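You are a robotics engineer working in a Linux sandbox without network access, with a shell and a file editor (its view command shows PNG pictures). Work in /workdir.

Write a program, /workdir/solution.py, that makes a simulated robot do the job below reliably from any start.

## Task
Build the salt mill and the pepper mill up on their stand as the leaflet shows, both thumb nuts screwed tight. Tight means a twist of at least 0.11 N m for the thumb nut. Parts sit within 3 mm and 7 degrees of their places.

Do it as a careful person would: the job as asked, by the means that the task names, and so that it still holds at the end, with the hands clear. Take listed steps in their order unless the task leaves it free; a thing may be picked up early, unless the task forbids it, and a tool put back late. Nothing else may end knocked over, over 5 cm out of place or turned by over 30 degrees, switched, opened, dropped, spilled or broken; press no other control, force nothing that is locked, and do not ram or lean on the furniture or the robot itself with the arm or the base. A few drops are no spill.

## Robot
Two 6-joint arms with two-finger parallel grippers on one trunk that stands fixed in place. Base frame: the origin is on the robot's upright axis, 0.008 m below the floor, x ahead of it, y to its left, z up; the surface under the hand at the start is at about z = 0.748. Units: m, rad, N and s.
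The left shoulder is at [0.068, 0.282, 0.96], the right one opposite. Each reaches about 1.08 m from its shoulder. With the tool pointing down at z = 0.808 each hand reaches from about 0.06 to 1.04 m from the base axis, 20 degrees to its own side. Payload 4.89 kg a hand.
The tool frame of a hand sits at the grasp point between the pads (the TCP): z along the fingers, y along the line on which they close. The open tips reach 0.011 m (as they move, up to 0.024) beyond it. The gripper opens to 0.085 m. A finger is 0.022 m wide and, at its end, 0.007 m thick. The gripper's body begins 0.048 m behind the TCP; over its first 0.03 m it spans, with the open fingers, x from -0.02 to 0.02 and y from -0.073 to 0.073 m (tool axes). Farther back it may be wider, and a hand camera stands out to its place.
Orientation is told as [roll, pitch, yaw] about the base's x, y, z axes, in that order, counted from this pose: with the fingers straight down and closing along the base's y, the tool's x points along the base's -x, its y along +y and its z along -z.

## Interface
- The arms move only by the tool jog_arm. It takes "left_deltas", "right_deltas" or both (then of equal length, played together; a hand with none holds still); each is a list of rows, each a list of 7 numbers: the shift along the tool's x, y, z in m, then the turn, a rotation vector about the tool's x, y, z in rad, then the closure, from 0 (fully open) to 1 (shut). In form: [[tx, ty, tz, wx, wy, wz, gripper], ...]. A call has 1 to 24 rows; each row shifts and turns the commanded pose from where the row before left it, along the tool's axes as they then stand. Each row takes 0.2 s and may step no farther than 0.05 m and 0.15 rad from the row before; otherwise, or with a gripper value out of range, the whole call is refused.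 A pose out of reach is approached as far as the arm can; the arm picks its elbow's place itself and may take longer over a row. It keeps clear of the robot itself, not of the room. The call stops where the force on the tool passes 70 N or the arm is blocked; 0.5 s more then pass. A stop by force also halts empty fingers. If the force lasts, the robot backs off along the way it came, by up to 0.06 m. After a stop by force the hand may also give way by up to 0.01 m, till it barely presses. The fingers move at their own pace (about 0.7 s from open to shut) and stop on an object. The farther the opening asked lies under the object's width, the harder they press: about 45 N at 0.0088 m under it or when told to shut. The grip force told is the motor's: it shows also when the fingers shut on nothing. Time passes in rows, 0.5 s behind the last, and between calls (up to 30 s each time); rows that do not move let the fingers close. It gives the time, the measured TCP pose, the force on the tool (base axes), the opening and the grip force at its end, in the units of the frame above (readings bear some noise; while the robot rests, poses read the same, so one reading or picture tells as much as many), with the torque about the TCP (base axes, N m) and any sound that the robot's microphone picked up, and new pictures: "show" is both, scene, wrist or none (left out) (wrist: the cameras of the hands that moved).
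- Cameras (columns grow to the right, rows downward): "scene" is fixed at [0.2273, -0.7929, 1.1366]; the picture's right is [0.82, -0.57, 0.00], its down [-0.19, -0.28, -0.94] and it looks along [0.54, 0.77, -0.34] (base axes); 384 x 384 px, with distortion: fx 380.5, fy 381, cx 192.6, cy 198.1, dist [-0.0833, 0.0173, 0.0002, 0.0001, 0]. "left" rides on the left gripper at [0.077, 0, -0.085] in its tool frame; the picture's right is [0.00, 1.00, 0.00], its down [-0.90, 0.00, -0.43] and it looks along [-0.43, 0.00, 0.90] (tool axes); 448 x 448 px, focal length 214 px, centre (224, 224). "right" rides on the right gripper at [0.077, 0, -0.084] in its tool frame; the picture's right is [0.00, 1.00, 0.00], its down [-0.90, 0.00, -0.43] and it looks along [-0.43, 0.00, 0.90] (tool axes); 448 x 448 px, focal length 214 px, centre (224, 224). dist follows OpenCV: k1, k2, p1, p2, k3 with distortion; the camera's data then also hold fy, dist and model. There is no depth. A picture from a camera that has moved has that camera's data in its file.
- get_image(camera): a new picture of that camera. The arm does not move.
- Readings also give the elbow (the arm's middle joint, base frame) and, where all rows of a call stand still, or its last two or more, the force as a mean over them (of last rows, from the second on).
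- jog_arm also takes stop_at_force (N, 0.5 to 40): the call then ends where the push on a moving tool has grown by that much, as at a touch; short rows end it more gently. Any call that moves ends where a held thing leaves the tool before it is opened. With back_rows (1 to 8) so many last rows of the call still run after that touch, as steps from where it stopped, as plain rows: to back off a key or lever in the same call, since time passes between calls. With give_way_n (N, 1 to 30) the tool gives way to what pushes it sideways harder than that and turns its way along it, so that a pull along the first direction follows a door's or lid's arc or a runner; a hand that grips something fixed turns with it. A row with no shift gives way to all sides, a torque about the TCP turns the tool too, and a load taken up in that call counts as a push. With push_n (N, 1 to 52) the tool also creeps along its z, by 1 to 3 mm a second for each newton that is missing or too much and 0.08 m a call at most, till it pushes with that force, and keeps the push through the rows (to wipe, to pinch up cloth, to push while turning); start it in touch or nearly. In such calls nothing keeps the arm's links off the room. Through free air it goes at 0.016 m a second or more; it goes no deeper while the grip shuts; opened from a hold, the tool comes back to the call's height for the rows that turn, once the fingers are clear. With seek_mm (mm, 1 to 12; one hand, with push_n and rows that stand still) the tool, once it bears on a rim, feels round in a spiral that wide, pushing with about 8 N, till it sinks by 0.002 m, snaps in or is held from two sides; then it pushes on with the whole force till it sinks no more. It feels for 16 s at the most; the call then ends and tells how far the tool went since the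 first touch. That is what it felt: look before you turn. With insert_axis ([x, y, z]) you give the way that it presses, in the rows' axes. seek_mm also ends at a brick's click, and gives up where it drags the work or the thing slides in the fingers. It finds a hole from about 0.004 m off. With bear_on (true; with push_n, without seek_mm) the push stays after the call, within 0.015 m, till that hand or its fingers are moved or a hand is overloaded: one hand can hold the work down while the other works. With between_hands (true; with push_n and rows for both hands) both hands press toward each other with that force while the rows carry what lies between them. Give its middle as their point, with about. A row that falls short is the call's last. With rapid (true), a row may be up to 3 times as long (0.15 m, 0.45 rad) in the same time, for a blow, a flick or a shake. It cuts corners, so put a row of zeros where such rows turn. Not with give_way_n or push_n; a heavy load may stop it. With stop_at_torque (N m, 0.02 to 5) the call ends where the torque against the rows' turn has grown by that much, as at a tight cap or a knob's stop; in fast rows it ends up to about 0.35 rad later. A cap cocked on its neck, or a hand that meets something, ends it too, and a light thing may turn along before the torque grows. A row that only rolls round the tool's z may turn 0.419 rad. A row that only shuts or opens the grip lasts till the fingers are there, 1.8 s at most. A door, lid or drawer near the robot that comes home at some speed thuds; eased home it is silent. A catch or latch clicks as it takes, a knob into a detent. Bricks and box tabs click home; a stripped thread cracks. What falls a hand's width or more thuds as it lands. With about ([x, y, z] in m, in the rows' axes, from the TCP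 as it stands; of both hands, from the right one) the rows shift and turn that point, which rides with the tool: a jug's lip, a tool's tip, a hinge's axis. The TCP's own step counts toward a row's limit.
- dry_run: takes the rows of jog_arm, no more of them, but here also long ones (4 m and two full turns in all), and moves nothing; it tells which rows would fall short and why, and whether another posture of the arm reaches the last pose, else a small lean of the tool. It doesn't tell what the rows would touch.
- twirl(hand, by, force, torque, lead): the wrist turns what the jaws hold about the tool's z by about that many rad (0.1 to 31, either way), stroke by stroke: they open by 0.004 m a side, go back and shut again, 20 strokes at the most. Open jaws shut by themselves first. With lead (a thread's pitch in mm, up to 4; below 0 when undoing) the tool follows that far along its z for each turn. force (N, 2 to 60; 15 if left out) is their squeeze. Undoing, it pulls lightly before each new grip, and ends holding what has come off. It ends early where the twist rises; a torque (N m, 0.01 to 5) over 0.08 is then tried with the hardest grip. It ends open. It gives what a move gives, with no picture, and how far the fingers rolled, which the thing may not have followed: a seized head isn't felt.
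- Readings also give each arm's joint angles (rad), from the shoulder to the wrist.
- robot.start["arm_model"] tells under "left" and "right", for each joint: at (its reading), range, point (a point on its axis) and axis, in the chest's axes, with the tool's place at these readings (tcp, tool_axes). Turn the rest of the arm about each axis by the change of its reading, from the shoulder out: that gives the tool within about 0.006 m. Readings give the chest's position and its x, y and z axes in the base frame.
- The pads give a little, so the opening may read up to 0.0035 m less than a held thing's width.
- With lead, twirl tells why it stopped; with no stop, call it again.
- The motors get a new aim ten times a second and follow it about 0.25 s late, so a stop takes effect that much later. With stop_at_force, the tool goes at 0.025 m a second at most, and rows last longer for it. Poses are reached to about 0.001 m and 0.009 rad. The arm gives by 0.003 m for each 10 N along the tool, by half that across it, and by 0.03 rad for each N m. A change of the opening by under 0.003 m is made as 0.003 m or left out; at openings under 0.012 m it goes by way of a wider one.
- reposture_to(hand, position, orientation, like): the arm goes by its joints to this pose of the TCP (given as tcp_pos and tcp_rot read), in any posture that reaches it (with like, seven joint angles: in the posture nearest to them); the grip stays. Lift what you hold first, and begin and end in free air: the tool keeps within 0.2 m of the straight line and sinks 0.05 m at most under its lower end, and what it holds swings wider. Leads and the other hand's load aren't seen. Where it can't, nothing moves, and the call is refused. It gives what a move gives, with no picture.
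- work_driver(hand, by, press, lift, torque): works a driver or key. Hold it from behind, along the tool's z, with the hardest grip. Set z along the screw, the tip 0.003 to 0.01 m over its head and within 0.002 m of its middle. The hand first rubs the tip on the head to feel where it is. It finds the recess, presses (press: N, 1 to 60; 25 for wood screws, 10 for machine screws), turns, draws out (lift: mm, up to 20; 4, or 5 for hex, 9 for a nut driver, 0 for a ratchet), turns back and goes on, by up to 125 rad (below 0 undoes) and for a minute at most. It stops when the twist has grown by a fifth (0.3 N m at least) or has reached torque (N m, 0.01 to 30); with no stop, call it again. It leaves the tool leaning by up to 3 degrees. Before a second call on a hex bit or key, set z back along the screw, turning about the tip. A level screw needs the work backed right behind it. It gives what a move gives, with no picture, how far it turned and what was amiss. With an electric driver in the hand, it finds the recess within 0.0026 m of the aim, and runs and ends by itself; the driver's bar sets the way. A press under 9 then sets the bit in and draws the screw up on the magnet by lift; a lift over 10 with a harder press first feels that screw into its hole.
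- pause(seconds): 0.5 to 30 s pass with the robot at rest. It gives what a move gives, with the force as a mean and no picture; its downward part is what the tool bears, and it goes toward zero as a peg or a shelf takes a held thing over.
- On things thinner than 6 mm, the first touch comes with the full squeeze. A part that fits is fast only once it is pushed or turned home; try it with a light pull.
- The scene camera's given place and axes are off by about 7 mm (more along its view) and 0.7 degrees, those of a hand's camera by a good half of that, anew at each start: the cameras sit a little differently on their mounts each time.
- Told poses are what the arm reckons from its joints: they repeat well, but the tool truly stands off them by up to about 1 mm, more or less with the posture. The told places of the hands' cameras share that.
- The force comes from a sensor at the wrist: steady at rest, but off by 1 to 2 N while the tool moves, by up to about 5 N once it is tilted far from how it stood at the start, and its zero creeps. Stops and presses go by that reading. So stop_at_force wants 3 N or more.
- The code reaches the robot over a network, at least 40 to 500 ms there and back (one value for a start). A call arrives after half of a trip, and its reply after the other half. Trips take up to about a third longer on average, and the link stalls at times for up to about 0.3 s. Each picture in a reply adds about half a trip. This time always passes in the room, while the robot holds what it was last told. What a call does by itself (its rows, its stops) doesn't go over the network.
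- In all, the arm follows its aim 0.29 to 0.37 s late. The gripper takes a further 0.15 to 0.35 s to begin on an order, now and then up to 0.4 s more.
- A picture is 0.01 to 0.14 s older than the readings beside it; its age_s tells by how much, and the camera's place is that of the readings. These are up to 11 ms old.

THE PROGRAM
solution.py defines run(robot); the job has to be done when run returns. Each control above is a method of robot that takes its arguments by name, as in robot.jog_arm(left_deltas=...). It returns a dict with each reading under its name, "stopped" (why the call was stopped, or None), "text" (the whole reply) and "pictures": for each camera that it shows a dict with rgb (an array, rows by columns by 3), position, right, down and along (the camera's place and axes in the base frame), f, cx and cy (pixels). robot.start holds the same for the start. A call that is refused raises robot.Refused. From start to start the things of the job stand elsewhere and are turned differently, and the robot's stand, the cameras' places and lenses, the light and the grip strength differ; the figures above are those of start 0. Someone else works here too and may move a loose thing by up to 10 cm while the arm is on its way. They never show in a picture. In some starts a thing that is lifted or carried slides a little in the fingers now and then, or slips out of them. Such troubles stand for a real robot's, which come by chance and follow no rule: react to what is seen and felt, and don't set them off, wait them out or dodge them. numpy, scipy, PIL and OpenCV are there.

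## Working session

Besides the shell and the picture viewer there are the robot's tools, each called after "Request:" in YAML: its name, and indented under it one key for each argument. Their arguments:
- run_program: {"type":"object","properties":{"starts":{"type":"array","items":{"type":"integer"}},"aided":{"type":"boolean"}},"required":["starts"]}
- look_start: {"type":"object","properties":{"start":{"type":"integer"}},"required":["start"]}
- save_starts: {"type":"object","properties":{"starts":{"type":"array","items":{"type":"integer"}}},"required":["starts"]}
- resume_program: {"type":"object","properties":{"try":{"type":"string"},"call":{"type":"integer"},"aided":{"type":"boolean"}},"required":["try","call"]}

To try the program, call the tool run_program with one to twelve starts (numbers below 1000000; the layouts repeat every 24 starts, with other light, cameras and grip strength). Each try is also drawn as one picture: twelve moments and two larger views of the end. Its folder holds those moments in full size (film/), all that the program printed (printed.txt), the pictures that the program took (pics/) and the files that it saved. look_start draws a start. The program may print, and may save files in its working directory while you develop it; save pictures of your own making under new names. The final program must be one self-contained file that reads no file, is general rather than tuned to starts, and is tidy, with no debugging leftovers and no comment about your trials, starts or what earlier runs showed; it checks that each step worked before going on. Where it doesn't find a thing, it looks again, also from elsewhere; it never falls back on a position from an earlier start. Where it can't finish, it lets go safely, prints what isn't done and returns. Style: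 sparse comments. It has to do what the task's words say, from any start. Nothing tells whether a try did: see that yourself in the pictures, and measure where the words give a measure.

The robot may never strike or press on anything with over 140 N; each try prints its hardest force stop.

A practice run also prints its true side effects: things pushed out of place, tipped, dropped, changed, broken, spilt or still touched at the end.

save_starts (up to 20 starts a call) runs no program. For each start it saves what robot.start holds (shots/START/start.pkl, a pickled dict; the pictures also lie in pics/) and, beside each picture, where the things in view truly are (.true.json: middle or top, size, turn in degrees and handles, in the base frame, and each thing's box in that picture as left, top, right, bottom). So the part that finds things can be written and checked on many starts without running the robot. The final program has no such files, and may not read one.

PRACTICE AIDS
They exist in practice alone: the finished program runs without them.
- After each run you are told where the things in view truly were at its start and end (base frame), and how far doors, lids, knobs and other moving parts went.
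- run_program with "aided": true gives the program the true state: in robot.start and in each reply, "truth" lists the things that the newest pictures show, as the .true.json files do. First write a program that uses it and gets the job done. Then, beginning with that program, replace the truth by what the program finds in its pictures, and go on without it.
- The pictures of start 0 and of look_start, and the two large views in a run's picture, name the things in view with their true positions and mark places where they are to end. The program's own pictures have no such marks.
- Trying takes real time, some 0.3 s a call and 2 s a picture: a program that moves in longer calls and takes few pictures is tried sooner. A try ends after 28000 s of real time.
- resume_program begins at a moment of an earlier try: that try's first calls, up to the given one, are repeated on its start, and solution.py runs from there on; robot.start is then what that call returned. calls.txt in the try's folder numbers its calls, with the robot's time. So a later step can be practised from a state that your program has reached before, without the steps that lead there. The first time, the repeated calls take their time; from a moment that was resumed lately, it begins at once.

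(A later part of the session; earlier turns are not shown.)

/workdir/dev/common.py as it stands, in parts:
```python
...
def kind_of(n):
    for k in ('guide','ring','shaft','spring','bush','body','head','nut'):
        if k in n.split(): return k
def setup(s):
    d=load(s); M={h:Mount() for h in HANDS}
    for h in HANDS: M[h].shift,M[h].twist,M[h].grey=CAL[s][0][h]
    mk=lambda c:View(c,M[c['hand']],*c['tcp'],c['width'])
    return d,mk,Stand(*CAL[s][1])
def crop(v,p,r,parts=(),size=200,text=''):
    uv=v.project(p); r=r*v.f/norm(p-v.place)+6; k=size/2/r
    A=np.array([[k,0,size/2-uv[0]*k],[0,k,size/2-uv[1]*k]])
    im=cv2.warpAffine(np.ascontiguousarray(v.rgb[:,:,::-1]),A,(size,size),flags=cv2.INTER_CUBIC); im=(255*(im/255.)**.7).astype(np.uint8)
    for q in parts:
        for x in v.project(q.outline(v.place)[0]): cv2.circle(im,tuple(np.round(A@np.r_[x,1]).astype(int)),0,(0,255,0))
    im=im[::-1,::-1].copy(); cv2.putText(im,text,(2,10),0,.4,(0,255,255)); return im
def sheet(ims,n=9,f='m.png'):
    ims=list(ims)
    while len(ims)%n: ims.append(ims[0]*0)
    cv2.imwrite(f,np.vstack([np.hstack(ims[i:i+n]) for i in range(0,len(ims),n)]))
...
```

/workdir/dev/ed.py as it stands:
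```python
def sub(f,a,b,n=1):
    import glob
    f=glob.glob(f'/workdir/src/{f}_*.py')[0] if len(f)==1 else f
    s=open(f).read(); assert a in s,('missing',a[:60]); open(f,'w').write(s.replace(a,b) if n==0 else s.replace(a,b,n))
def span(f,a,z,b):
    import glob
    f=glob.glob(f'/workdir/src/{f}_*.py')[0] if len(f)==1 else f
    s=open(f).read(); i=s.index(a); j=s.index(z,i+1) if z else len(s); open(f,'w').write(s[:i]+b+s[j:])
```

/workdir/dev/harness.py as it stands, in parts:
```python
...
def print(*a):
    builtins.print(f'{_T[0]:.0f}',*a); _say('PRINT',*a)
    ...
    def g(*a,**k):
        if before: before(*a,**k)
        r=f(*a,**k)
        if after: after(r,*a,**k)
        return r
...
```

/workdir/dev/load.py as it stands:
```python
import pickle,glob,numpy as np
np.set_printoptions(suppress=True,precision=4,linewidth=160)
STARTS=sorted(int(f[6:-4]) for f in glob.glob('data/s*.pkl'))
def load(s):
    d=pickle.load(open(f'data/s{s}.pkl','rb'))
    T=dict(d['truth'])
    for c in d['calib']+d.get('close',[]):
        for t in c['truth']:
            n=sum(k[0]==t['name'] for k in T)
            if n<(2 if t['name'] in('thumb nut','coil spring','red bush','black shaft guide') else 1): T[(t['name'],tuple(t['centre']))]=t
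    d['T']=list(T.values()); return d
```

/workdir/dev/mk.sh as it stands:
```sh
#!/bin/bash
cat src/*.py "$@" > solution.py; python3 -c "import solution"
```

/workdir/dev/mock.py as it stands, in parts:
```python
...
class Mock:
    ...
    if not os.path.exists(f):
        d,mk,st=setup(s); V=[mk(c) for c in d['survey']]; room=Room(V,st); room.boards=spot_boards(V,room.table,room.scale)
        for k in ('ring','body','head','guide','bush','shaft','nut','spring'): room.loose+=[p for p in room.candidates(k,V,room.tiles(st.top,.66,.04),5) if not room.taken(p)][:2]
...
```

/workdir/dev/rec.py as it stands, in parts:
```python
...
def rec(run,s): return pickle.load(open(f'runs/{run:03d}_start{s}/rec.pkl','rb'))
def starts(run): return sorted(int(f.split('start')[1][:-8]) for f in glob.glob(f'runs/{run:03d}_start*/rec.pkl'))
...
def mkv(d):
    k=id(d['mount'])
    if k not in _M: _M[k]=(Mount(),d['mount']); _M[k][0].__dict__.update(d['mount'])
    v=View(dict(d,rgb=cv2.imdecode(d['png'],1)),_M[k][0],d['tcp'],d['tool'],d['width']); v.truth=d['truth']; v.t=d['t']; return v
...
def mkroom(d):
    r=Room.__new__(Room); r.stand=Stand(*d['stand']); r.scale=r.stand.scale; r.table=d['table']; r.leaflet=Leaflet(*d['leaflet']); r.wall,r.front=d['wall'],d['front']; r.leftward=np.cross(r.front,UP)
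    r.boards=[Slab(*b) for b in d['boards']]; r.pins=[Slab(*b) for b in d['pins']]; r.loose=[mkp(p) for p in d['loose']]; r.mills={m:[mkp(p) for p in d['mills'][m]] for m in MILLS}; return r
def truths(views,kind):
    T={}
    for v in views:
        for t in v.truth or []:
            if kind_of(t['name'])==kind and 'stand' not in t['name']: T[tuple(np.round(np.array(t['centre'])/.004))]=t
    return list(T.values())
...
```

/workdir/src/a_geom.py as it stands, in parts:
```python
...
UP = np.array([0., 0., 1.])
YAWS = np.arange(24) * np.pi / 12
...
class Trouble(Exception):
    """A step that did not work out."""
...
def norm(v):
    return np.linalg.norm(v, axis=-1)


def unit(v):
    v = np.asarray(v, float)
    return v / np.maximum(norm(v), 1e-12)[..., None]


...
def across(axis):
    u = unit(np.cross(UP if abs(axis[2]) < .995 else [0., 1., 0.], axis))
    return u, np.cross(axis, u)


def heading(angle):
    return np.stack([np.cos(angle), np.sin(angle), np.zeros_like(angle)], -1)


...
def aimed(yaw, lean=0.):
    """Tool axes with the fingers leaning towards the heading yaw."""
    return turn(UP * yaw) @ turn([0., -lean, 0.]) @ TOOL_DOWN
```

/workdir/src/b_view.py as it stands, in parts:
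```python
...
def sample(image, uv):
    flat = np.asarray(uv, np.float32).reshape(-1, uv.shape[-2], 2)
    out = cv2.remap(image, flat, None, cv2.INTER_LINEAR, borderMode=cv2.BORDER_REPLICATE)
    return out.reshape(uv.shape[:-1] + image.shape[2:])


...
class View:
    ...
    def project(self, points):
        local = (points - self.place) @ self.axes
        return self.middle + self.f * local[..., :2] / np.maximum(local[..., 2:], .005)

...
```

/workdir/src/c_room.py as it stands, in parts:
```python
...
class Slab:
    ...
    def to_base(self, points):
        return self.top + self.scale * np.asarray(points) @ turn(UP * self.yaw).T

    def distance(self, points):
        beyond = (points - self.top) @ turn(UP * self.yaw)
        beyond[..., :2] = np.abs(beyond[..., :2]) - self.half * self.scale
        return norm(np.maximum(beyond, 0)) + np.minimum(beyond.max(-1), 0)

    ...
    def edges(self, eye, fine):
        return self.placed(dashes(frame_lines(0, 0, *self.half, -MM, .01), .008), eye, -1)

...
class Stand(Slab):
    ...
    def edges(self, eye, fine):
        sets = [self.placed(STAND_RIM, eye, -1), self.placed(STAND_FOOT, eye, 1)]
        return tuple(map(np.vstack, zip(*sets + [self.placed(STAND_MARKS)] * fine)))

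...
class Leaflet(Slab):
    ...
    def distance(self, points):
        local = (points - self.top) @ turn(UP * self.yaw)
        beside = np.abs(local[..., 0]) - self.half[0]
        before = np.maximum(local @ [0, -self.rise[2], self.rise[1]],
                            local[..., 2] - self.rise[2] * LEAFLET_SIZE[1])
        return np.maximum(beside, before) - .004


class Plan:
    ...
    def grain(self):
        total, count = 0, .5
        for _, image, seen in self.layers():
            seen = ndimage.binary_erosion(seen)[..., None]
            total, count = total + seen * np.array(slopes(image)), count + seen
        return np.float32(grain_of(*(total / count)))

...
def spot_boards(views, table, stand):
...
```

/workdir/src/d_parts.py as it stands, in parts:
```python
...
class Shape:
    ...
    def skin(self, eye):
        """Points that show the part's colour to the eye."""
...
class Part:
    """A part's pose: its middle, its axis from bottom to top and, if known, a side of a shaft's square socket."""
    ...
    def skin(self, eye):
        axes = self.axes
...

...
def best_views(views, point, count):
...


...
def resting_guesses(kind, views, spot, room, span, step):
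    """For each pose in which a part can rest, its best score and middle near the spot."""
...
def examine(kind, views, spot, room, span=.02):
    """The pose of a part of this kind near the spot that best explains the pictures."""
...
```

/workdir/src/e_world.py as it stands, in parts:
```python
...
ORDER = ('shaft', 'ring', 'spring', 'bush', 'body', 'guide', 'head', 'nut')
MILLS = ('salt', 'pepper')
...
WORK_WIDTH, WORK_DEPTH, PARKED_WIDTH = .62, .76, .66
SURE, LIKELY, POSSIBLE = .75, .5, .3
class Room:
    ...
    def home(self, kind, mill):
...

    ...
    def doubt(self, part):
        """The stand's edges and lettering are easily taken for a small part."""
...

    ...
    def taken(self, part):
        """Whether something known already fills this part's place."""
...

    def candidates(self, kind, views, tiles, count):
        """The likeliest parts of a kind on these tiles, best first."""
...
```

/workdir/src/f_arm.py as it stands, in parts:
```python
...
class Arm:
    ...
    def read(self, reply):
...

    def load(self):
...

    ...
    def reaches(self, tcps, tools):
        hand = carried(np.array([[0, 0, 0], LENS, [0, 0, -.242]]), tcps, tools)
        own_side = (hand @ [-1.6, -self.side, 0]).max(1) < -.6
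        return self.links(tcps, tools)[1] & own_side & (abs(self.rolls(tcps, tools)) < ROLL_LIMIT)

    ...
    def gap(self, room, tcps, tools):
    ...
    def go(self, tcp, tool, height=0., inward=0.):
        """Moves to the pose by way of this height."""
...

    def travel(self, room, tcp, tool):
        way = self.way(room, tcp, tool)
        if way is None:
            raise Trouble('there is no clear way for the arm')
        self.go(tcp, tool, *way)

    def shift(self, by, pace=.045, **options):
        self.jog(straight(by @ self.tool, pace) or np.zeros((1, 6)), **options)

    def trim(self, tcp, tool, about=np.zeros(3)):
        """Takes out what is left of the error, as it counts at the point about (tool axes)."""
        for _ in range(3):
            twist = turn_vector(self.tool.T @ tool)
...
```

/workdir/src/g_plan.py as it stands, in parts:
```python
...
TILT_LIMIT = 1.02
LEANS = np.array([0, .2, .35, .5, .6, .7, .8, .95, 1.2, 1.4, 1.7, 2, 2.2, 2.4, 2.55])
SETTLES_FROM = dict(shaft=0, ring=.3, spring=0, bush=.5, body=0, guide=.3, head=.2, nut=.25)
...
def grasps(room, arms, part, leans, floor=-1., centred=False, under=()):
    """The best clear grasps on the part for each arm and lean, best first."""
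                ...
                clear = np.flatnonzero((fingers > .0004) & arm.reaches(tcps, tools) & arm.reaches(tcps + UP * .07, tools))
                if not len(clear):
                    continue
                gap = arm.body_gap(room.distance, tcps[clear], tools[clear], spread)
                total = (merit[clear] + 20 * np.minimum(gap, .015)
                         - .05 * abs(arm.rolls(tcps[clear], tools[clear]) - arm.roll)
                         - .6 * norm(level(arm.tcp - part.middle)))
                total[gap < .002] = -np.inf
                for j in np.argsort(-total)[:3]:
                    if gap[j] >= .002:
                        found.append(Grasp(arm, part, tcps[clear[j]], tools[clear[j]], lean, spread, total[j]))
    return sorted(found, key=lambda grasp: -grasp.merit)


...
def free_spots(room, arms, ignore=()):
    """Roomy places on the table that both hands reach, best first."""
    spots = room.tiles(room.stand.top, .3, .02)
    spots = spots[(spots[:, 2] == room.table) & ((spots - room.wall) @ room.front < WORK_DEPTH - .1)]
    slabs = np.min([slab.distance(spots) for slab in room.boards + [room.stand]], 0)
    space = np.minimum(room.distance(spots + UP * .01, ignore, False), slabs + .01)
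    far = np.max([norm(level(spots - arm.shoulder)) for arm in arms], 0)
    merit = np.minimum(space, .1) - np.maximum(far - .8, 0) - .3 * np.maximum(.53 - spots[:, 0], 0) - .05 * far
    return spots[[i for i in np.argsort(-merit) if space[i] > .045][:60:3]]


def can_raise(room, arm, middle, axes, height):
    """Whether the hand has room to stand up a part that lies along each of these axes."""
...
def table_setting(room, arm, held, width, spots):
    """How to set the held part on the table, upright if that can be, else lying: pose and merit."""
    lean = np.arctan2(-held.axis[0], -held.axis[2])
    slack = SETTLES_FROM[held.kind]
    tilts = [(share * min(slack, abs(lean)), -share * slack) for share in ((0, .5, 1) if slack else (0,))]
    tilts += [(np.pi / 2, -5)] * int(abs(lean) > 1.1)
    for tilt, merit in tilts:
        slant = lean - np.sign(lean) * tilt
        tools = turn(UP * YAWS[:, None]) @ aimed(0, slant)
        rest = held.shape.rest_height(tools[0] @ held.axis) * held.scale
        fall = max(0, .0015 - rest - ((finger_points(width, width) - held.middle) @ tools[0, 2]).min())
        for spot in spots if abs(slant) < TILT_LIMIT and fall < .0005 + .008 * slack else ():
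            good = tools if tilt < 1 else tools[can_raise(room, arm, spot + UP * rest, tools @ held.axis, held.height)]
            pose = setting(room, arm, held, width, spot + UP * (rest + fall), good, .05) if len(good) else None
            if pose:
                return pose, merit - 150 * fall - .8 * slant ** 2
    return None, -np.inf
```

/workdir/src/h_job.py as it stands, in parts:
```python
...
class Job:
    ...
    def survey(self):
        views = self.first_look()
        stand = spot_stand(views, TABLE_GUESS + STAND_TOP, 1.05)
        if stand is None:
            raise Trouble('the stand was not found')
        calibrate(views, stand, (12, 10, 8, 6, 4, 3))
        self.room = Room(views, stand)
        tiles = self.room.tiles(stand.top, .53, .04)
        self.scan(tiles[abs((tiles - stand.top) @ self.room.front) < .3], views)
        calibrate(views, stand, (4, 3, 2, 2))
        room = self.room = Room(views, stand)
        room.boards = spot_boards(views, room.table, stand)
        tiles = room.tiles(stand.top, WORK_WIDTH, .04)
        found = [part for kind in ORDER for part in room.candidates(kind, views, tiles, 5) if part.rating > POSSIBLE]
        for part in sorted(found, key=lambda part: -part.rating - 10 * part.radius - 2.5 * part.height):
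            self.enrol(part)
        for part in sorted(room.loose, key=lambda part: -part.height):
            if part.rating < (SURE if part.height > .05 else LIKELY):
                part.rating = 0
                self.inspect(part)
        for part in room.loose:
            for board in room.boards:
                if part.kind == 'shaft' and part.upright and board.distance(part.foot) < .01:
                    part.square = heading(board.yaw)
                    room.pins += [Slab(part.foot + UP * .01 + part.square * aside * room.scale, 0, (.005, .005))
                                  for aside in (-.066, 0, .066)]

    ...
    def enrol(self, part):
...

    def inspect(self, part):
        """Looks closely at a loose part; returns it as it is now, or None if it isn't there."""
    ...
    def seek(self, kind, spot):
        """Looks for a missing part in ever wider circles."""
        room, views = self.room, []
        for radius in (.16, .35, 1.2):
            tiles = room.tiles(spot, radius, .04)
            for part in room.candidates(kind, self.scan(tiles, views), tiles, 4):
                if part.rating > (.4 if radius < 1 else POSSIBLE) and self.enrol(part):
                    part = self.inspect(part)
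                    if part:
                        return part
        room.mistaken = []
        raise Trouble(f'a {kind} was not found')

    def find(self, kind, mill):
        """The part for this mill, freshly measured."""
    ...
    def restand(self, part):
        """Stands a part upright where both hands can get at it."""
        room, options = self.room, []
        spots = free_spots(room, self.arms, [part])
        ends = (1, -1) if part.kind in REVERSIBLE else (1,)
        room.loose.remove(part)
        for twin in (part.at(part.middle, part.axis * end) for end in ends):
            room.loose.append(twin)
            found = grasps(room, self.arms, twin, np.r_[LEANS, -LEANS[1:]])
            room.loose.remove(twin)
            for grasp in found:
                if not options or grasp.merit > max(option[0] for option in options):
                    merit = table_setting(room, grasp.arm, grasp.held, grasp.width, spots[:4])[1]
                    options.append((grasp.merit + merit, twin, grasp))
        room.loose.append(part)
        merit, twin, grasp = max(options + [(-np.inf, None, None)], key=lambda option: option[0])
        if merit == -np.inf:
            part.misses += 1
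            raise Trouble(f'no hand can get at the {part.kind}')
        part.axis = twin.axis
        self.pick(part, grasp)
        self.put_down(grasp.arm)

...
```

```bash
cd /workdir && export OMP_NUM_THREADS=1 && PYTHONPATH=dev python3 - <<'E'
from ed import *
sub('g',"2.4, 2.55])","2.4, 2.55, 2.8, 3.1])")
sub('g',"    tilts += [(np.pi / 2, -5)] * int(abs(lean) > 1.1)\n","    tilts += [(np.pi / 2, -5)] * int(abs(lean) > 1.1) + [(np.pi, -12)] * int(abs(lean) > 2.3)\n")
sub('g',"upright if that can be, else lying: pose","upright if that can be, else lying or upside down: pose")
sub('dev/mock.py',"spot_boards(V,room.table,room.scale)","spot_boards(V,room.table,st)")
E
dev/mk.sh dev/harness.py; python3 dev/mock.py 15 22 & python3 dev/mock.py 21; cat > /tmp/a.py <<'E'
exec(open('dev/rec.py').read())
for s in starts(16):
    R=rec(16,s)
    if not R: continue
    c=R[0]; V=[mkv(v) for v in c[2]]; room=mkroom(c[4]); room.in_hand=[]; room.mistaken=[]; old=room.boards
    room.boards=spot_boards(V,room.table,room.stand); j=Job.__new__(Job); j.room=room
    tiles = room.tiles(room.stand.top, WORK_WIDTH, .04)
    found = [part for kind in ORDER for part in room.candidates(kind, V, tiles, 5) if part.rating > POSSIBLE]
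    for part in sorted(found, key=lambda part: -part.rating - 10 * part.radius - 2.5 * part.height): j.enrol(part)
    err=lambda p:min([norm(t['centre']-p.middle) for t in truths(V,p.kind)]+[1])
    print(s,[round(min(norm(b.top-o.top) for o in old)*1e3) for b in room.boards],len(room.loose),'bad',[(p.kind,round(p.rating,2),round(err(p)*1e3)) for p in room.loose if err(p)>.004],'low',[f'{p.kind}{p.rating:.2f}' for p in room.loose if p.rating<.7],'next',[f'{p.kind}{p.rating:.2f}' for p in found if p.rating>.45 and not room.taken(p)],flush=True)
E
python3 /tmp/a.py; wait
```

```text
21 23 650 18 (0.81, -1) shaL0 shaL0.2 rinL0.62 rinL0.62 sprL0.45 sprL0.45 busL0.4 busL0.4 bod90L1.7 bod90L-0.8 bodL0 bodL0.2 guiL0 guiL0 heaL0 heaL0 nutR0 nutL0
0 [0, 0] 16 bad [('nut', np.float64(1.2), 619)] low [] next []
1 [0, 0] 15 bad [('nut', np.float64(1.14), 417)] low [] next []
pepper nut: no hand can get at the nut
pepper nut: no hand can get at the nut
pepper nut: no hand can get at the nut
pepper nut: no hand can get at the nut
pepper nut: what looked like a nut cannot be picked up
pepper nut: a nut was not found
pepper nut: a nut was not found
pepper nut: a nut was not found
pepper nut: a nut was not found
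pepper nut: a nut was not found
pepper nut: a nut was not found
pepper nut: a nut was not found
pepper nut: a nut was not found
pepper nut: a nut was not found
FAIL the nut of the pepper mill could not be fitted
15 23 1943 75 (0.81, 0) shaL0 shaL0 rinL0.62 rinL0.62 sprL0.45 sprL0.45 busL0.4 busL0.4 bodL0 bod90R1.7 bod90R-0.8 bodR0 guiR0 guiL0 heaL0 heaL0 nut180R2.2 nut90R0.6 nutR0
2 [0, 0] 16 bad [('nut', np.float64(1.01), 286)] low [] next []
5 [0, 0] 16 bad [] low [] next []
8 [0, 0] 16 bad [('nut', np.float64(1.05), 328)] low [] next []
salt nut: no hand can get at the nut
salt nut: no hand can get at the nut
salt nut: no hand can get at the nut
salt nut: no hand can get at the nut
salt nut: no hand can get at the nut
salt nut: no hand can get at the nut
salt nut: no hand can get at the nut
salt nut: no hand can get at the nut
salt nut: what looked like a nut cannot be picked up
salt nut: a nut was not found
salt nut: a nut was not found
salt nut: a nut was not found
salt nut: a nut was not found
salt nut: a nut was not found
FAIL the nut of the salt mill could not be fitted
22 25 1311 62 (0.81, 0) shaL0.2 shaR0 rinR0.62 rinR0.62 sprR0.45 sprR0.45 busR0.4 busL0.4 bodL0.4 bodR0 guiL0.2 guiR0 heaR0 heaR0.2
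10 [0, 0] 16 bad [('nut', np.float64(1.02), 295)] low ['nut0.68'] next []
11 [0, 261] 16 bad [('nut', np.float64(1.04), 473)] low ['guide0.66'] next []
15 [0, 0] 16 bad [] low [] next []
16 [0, 0] 16 bad [] low ['spring0.68'] next []
19 [0, 0] 15 bad [] low [] next []
21 [0, 0] 16 bad [] low ['bush0.69'] next []
```

```bash
cd /workdir && export OMP_NUM_THREADS=1 && sed -i "s/; return r\$/; r.in_hand=[]; r.mistaken=[]; return r/" dev/rec.py && cat > /tmp/a.py <<'E'
exec(open('dev/rec.py').read())
o=[]
for s in (1,16,19):
    R=rec(16,s); c=R[0]; V=[mkv(v) for v in c[2]]; room=mkroom(c[4])
    T=[np.array(t['centre']) for t in truths(V,'spring') if t['tilt']>10]
    p=T[0]; N=best_views(V,p,5); q=examine('spring',N,p,room,.012); print(s,(q.middle-p)*1e3,q.axis,q.rating,q.fit,q.tint,room.taken(q),room.doubt(q))
    sc,m=resting_guesses('spring',N[:4],p,room,.02,.04/15); print(sc,(m[sc.argmax()]-p)*1e3)
    o+=[crop(v,p,.018,[],130,f"{norm(v.place-p):.2f}") for v in N]
    N=[mkv(v) for r in R if r[0]=='examine' for v in r[2][-1:]]; N=best_views(N,p,3); o+=[crop(v,p,.018,[],130,f"{norm(v.place-p):.2f}") for v in N]
    allsc=[resting_guesses('spring',best_views(V,t,4),t,room,.02,.04/15)[0].max() for t in room.tiles(room.stand.top,.62,.04) if best_views(V,t,4)]; print('rank',(np.array(allsc)>sc.max()).sum(),len(allsc))
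sheet(o,8)
E
python3 /tmp/a.py
```

```text
1 [ 1.2  -0.79  0.14] [-0.26 -0.96 -0.  ] 0.5418169397773058 0.2840721310931068 [0.07 0.16 0.12] False 0.0
[0.09 0.18 0.08 0.23 0.41 0.19 0.12 0.2  0.13 0.16 0.35 0.31 0.11 0.14] [0.   0.   0.14]
rank 8 481
16 [0.14 0.47 0.65] [ 0.97 -0.24 -0.  ] 0.6839752975209533 0.3523081428100576 [0.26 0.25 0.13] False 0.0
[0.19 0.33 0.14 0.18 0.21 0.14 0.25 0.4  0.21 0.13 0.22 0.14 0.19 0.39] [0.   0.   0.65]
rank 6 485
19 [-0.25 -2.18  0.51] [-0.98 -0.18 -0.  ] 0.5221461647494132 0.2746301590797184 [0.24 0.3  0.12] False 0.0
[0.11 0.33 0.26 0.12 0.18 0.17 0.21 0.26 0.33 0.15 0.13 0.21 0.14 0.17] [0.   0.   0.51]
rank 11 488
```

View /workdir/m.png

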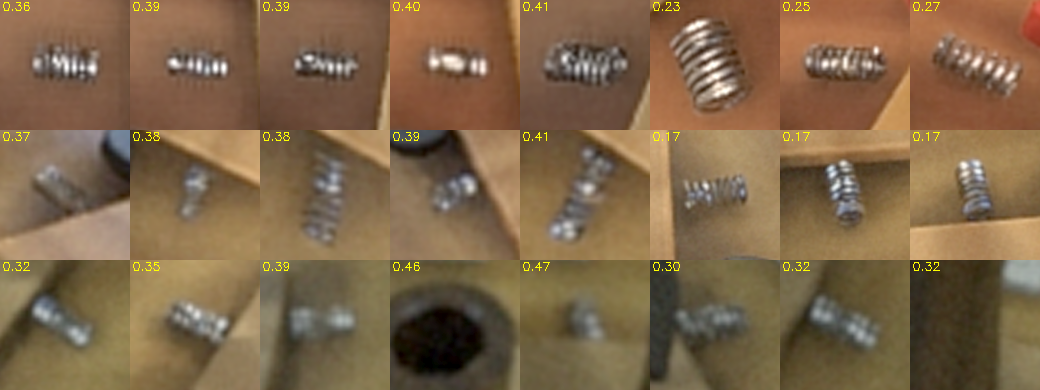

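```bash
cd /workdir && export OMP_NUM_THREADS=1 && PYTHONPATH=dev python3 - <<'E'
from ed import *
sub('d',"""< .23])
        return self
""","""< .23])
        if self.kind == 'spring':
            self.rating += np.mean([self.glitter(view) for view in views])
        return self

    def glitter(self, view):
        \"\"\"A spring's coils blur its outline, but make it stand out as a patch full of edges.\"\"\"
        way = unit(view.place - self.middle)
        ways, rim = heading(YAWS)[:, :2] @ across(way), self.radius + 5 * norm(view.place - self.middle) / view.f
        halo = self.middle + ways * rim + np.sign(ways @ self.axis)[:, None] * self.axis * self.height * .4
        inside, outside = (norm(sample(view.grain(), view.project(p))).mean() for p in (self.skin(view.place), halo))
        return .6 * (inside - outside - .3)
""")
sub('h',"""        found = [part for kind in ORDER for part in room.candidates(kind, views, tiles, 5) if part.rating > POSSIBLE]
        for part in sorted(found, key=lambda part: -part.rating - 10 * part.radius - 2.5 * part.height):
            self.enrol(part)
""","""        for kinds in (('shaft', 'ring', 'bush', 'body', 'guide', 'head'), ('nut', 'spring')):
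            found = [part for kind in kinds for part in room.candidates(kind, views, tiles, 5) if part.rating > POSSIBLE]
            for part in sorted(found, key=lambda part: -part.rating - 10 * part.radius - 2.5 * part.height):
                self.enrol(part)
""")
sub('h',"""        room.mistaken = []
""","""        room.mistaken = []
        for part in [part for part in room.loose if part.rating < SURE]:
            self.inspect(part)
""")
E
cat > /tmp/a.py <<'E'
exec(open('dev/rec.py').read())
for s in starts(16):
    R=rec(16,s)
    if not R: continue
    c=R[0]; V=[mkv(v) for v in c[2]]; room=mkroom(R[6][4]); room.boards=spot_boards(V,room.table,room.stand)
    for k in ('shaft', 'ring', 'bush', 'body', 'guide', 'head'):
        for t in truths(V,k):
            if t['tilt']<50: room.loose.append(Part(k,t['centre'],UP,room.scale))
    tiles = room.tiles(room.stand.top, WORK_WIDTH, .04)
    who=lambda p:min([(norm(t['centre']-p.middle),k[0]+str(t['tilt'])) for k in('nut','spring') for t in truths(V,k)]+[(.012,'?')])[1]
    print(s,*[[f'{who(p)}:{p.rating:.2f}' for p in room.candidates(k,V,tiles,5)] for k in('spring','nut')],flush=True)
E
cat > /tmp/b.py <<'E'
exec(open('dev/common.py').read())
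for s in STARTS:
    d,mk,st=setup(s); room=pickle.load(open(f'data/room{s}.pk','rb'))[0]; A=[mk(c) for c in d['close']]; o=[]
    for t in d['T']:
        k=kind_of(t['name'])
        if k in('nut','spring'):
            p=np.array(t['centre']); V=[v for v in best_views(A,p,4) if norm(v.place-p)<.23]
            if len(V)<2: continue
            q=examine('spring',V,p+[.002,.002,0],room); o.append(f"{k[0]}{t['tilt']}:{q.rating:.2f}/{examine('nut',V,p,room).rating:.2f}"+f"({norm(q.middle-p)*1e3:.1f},{q.axis[2]:.0f})"*(k=='spring'))
    print('close',s,*o)
E
python3 /tmp/a.py > /tmp/a.txt & python3 /tmp/b.py; wait; tr -d "'," < /tmp/a.txt
```

```text
close 0 s0:1.44/0.21(1.3,1) n0:0.71/1.15
close 1 s0:1.28/-0.19(0.7,1) s90:0.75/-0.54(0.8,0) n0:0.48/0.99
close 3 s0:1.34/0.07(1.2,1) s0:1.09/-0.01(0.7,1) n88:0.76/0.85
close 9 s0:1.23/0.14(0.5,1) s0:1.25/0.25(0.7,1) n0:0.68/1.02 n0:0.46/1.03
close 10 s0:1.33/0.19(0.6,1) n131:0.58/0.94
close 11 s0:1.41/0.09(1.3,1) n0:0.72/1.12 n0:0.50/1.12
close 12 s0:1.33/0.08(1.2,1) s0:1.35/0.12(1.3,1) n0:0.54/1.20 n0:0.76/1.16
close 15 s0:1.41/-0.07(1.0,1) n180:0.83/0.96 n0:0.56/1.24
close 16 s0:1.21/0.13(0.8,1) s90:0.75/-0.45(0.8,0) n0:0.61/1.17 n0:0.54/1.23
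close 19 s0:1.44/-0.06(0.8,1) n0:0.56/1.07 n0:0.55/0.93
close 21 s0:1.25/0.25(0.8,1) s0:1.27/-0.31(0.8,1) n0:0.70/1.25 n0:0.68/1.21
close 22 s0:1.40/0.05(1.1,1) s0:1.31/0.19(1.0,1) n0:0.47/1.08 n0:0.69/1.18
0 [s0:1.29 s0:0.97 n0:0.83 ?:0.64 ?:0.09] [?:1.20 n0:1.12 ?:0.57 ?:0.50 ?:0.47]
1 [s0:0.95 n0:0.83 ?:0.74 s90:0.63 ?:0.46] [?:1.14 n0:0.98 ?:0.43 ?:0.40 ?:0.24]
2 [s0:1.18 s0:1.09 n0:0.56 ?:0.54 ?:-0.08] [?:1.01 n0:0.80 s0:0.52 ?:0.44 ?:0.28]
5 [s0:1.08 s0:0.87 n0:0.85 n0:0.78 ?:0.42] [n0:1.06 n0:1.05 s0:0.50 s0:0.48 ?:0.42]
8 [s0:1.11 s0:0.93 ?:0.67 n88:0.60 ?:-0.05] [?:1.05 n88:0.91 s0:0.55 ?:0.49 ?:0.48]
10 [s0:1.06 s0:0.93 n131:0.76 ?:0.66 ?:0.43] [?:1.02 n131:0.68 s0:0.38 ?:0.35 s0:0.27]
11 [s0:1.01 s0:0.89 n0:0.62 ?:0.61 ?:0.20] [?:1.04 n0:1.00 ?:0.39 ?:0.38 ?:0.36]
15 [s0:1.14 s0:0.94 n180:0.78 n0:0.78 ?:0.43] [n0:1.20 n180:1.07 ?:0.43 ?:0.35 ?:0.27]
16 [s0:0.91 s90:0.72 n0:0.68 n0:0.66 ?:-0.12] [n0:1.14 n0:1.05 s0:0.58 ?:0.45 ?:0.29]
19 [s0:1.16 n0:0.74 n0:0.57 s90:0.51 ?:0.34] [n0:0.98 n0:0.87 ?:0.50 ?:0.37 ?:0.35]
21 [s0:0.73 s0:0.73 n0:0.67 n0:0.61 ?:0.06] [n0:1.05 n0:1.01 ?:0.58 ?:0.52 ?:0.44]
```

```bash
cd /workdir && export OMP_NUM_THREADS=1 && PYTHONPATH=dev python3 - <<'E'
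from ed import *
sub('h',"key=lambda part: -part.rating - 10 * part.radius - 2.5 * part.height):","key=lambda part: -part.rating - PRECEDENCE[part.kind]):")
sub('h',"PECKS =","PRECEDENCE = dict(shaft=.5, ring=.3, spring=0, bush=.1, body=.45, guide=.25, head=.3, nut=.2)\nPECKS =")
E
cat > /tmp/a.py <<'E'
import sys; sys.argv=sys.argv[:1]
exec(open('dev/mock.py').read())
for s in (15,22):
    room,start=pickle.load(open(f'data/room{s}.pk','rb')); job=Job(Mock(start)); job.room=room; room.in_hand=[]; room.mistaken=[]
    room.loose=[p for p in room.loose if p.kind=='nut']; room.mills={m:[room.home(k,m) for k in ORDER[:7]] for m in MILLS}
    sp=free_spots(room,job.arms); print(sp[:4,:2].ravel(),room.stand.top)
    for p in room.loose:
        p.axis=-UP; p.square=None; G=grasps(room,job.arms,p,np.r_[LEANS,-LEANS[1:]])
        print(s,p.middle,p.middle[2]-room.table,[round(b.distance(p.foot),3) for b in room.boards+[room.stand]],{(g.arm.name[0],float(g.lean),round(float(table_setting(room,g.arm,g.held,g.width,sp[:4])[1]),1)) for g in G})
E
python3 /tmp/a.py
```

```text
[0.48 0.03 0.46 0.01 0.46 0.05 0.48 0.07] [0.67 0.1  0.75]
15 [ 0.52 -0.15  0.74] 0.008725638500006405 [np.float64(0.032), np.float64(0.385), np.float64(0.188)] {('l', -3.1, -inf), ('l', -2.8, -inf), ('r', -2.8, -inf), ('l', -2.4, -inf), ('r', 2.55, -inf), ('l', 2.8, -inf), ('r', 2.4, -inf), ('r', -2.4, -inf), ('l', 3.1, -inf), ('r', 2.8, -inf), ('l', -2.55, -inf), ('r', 2.2, -inf), ('r', -3.1, -inf), ('l', 2.55, -inf), ('r', -2.55, -inf), ('l', 2.4, -inf), ('l', 2.2, -inf), ('r', 3.1, -inf)}
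15 [0.67 0.2  0.74] 0.008725660301036609 [np.float64(0.228), np.float64(0.029), np.float64(0.029)] {('r', 2.2, -5.6), ('l', -2.55, -inf), ('l', 2.2, -inf), ('r', 3.1, -inf), ('l', -3.1, -inf), ('l', -2.4, -inf), ('r', -2.8, -inf), ('l', 2.8, -inf), ('r', 2.4, -inf), ('r', 2.55, -inf), ('r', -2.55, -inf), ('l', 2.4, -inf), ('l', -2.8, -inf), ('l', 3.1, -inf), ('r', 2.8, -inf), ('r', 2.2, -inf), ('r', -3.1, -inf), ('l', 2.55, -inf), ('r', -2.4, -inf)}
[ 0.54 -0.    0.56 -0.    0.56  0.02  0.58 -0.  ] [ 0.79 -0.05  0.77]
22 [0.91 0.3  0.75] 0.009171261862756186 [np.float64(0.03), np.float64(0.53), np.float64(0.296)] {('l', -3.1, -inf), ('l', -2.4, -inf), ('l', -2.2, -inf), ('l', 2.8, -inf), ('l', 3.1, -inf), ('l', -2.55, -inf), ('l', 2.55, -inf), ('l', 2.4, -inf), ('l', 2.2, -inf), ('l', -2.8, -inf)}
22 [ 0.82 -0.21  0.75] 0.009171251425297289 [np.float64(0.259), np.float64(0.013), np.float64(0.067)] {('l', -2.8, -inf), ('r', -2.8, -inf), ('r', 2.55, -inf), ('r', -2.4, -inf), ('r', 2.4, -inf), ('l', 2.8, -inf), ('r', 2.8, -inf), ('r', 2.2, -inf), ('r', -3.1, -inf), ('r', -2.55, -inf), ('r', -2.2, -inf), ('r', 3.1, -inf)}
```

```bash
cd /workdir && export OMP_NUM_THREADS=1 && PYTHONPATH=dev python3 - <<'E'
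from ed import *
sub('f',"own_side = (hand @ [-1.6, -self.side, 0]).max(1) < -.6","own_side = (-self.side * hand[..., 1] < .12 + 1.6 * np.maximum(hand[..., 0] - .45, 0)).all(1)")
sub('f',"""        if way is None:
            raise Trouble('there is no clear way for the arm')
        self.go(tcp, tool, *way)
""","""        if way:
            self.go(tcp, tool, *way)
        elif norm(np.array([tcp, self.tcp]) - self.rest).min() > .02:
            self.travel(room, self.rest, aimed(0))
            self.travel(room, tcp, tool)
        else:
            raise Trouble('there is no clear way for the arm')
""")
sub('f',"""    def travel(self, room, tcp, tool):
""","""    def travel(self, room, tcp, tool, detour=True):
""")
sub('f',"""        elif norm(np.array([tcp, self.tcp]) - self.rest).min() > .02:
            self.travel(room, self.rest, aimed(0))
            self.travel(room, tcp, tool)
""","""        elif detour:
            self.travel(room, self.rest, aimed(0), False)
            self.travel(room, tcp, tool, False)
""")
sub('g',"spots = room.tiles(room.stand.top, .3, .02)","spots = room.tiles(room.stand.top, .45, .02)")
sub('g',"""    return spots[[i for i in np.argsort(-merit) if space[i] > .045][:60:3]]
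""","""    chosen = []
    for i in np.argsort(-merit):
        if space[i] > .045 and len(chosen) < 20 and (norm(spots[chosen] - spots[i]) > .05).all():
            chosen.append(i)
    return spots[chosen]
""")
sub('g',"good = tools if tilt < 1 else tools[can_raise(room, arm, spot + UP * rest, tools @ held.axis, held.height)]","good = tools[can_raise(room, arm, spot + UP * rest, tools @ held.axis, held.height)] if tilt == np.pi / 2 else tools")
sub('g',"""                for j in np.argsort(-total)[:3]:
                    if gap[j] >= .002:
""","""                order = np.argsort(-total)
                others = np.unique(np.round(aside[k[clear[order]]] / .004), return_index=True)[1]
                for j in order[np.union1d(np.arange(len(order))[:3], others)]:
                    if gap[j] >= .002:
""")
sub('h',"spots[:4])[1]","spots)[1]")
E
dev/mk.sh dev/harness.py; python3 dev/mock.py 15 22 1 & python3 dev/mock.py 3 19 11; wait
```

```text
3 24 802 29 (0.81, 0) shaL0 shaR0 rinR0.62 rinR0.62 sprR0.45 sprR0.45 busR0.4 busR0.4 bod90L1.7 bod90L-0.8 bodL0.2 bodR0.2 gui31R0 guiR0 guiL0 hea17R0 heaR0 heaR0 nutR0 nut180L-2.55 nut90L-1.2 nutL0
15 23 765 33 (0.81, 0) shaL0 shaL0 rinL0.62 rinL0.62 sprL0.45 sprL0.45 busL0.4 busL0.4 bodL0 bod90R1.7 bod90R-0.8 bodR0 guiR0 guiL0 heaL0 heaL0 nut180L2.2 nut90L0.6 nutL0 nut180L2.2 nut90R0.6 nutR0
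22 25 730 23 (0.81, 0) shaL0.2 shaR0 rinR0.62 rinR0.62 sprR0.45 sprR0.45 busR0.4 busL0.4 bodL0.4 bodR0 guiL0.2 guiR0 heaR0 heaR0.2 nut180R-2.55 nut90R-1.2 nutR0 nut180L-2.55 nut90L0.7 nutL0
19 25 819 29 (0.81, 0) shaL0 shaR0 rinR0.62 rinR0.62 spr90R-1.7 spr90R-0.8 sprR0.45 sprR0.45 busR0.4 bus90R0.95 busR0.4 bodL0.4 bodR0.4 guiL0 gui23R-0.2 guiR0 heaR0 heaR0 nutR0 nutR0 nutL0 nutR0
11 25 726 21 (0.81, 0) shaL0 shaR0 rinR0.62 rinR0.62 sprR0.45 sprR0.45 busL0.4 busR0.4 bod90L2.4 bod90L-0.8 bodL0.2 bod90R0.95 bodR0 guiR0 gui43L0.2 guiL0 heaL0 heaL0 nutL0 nutR0
1 25 668 25 (0.82, 0) shaL0 shaL0.2 rinL0.62 rinL0.62 spr90L0.6 sprL0.45 sprL0.55 busL0.4 busL0.4 bodL0 bodR0 guiR0 guiL0 hea18R0 heaR0 heaR0 nutR0 nutL0
```

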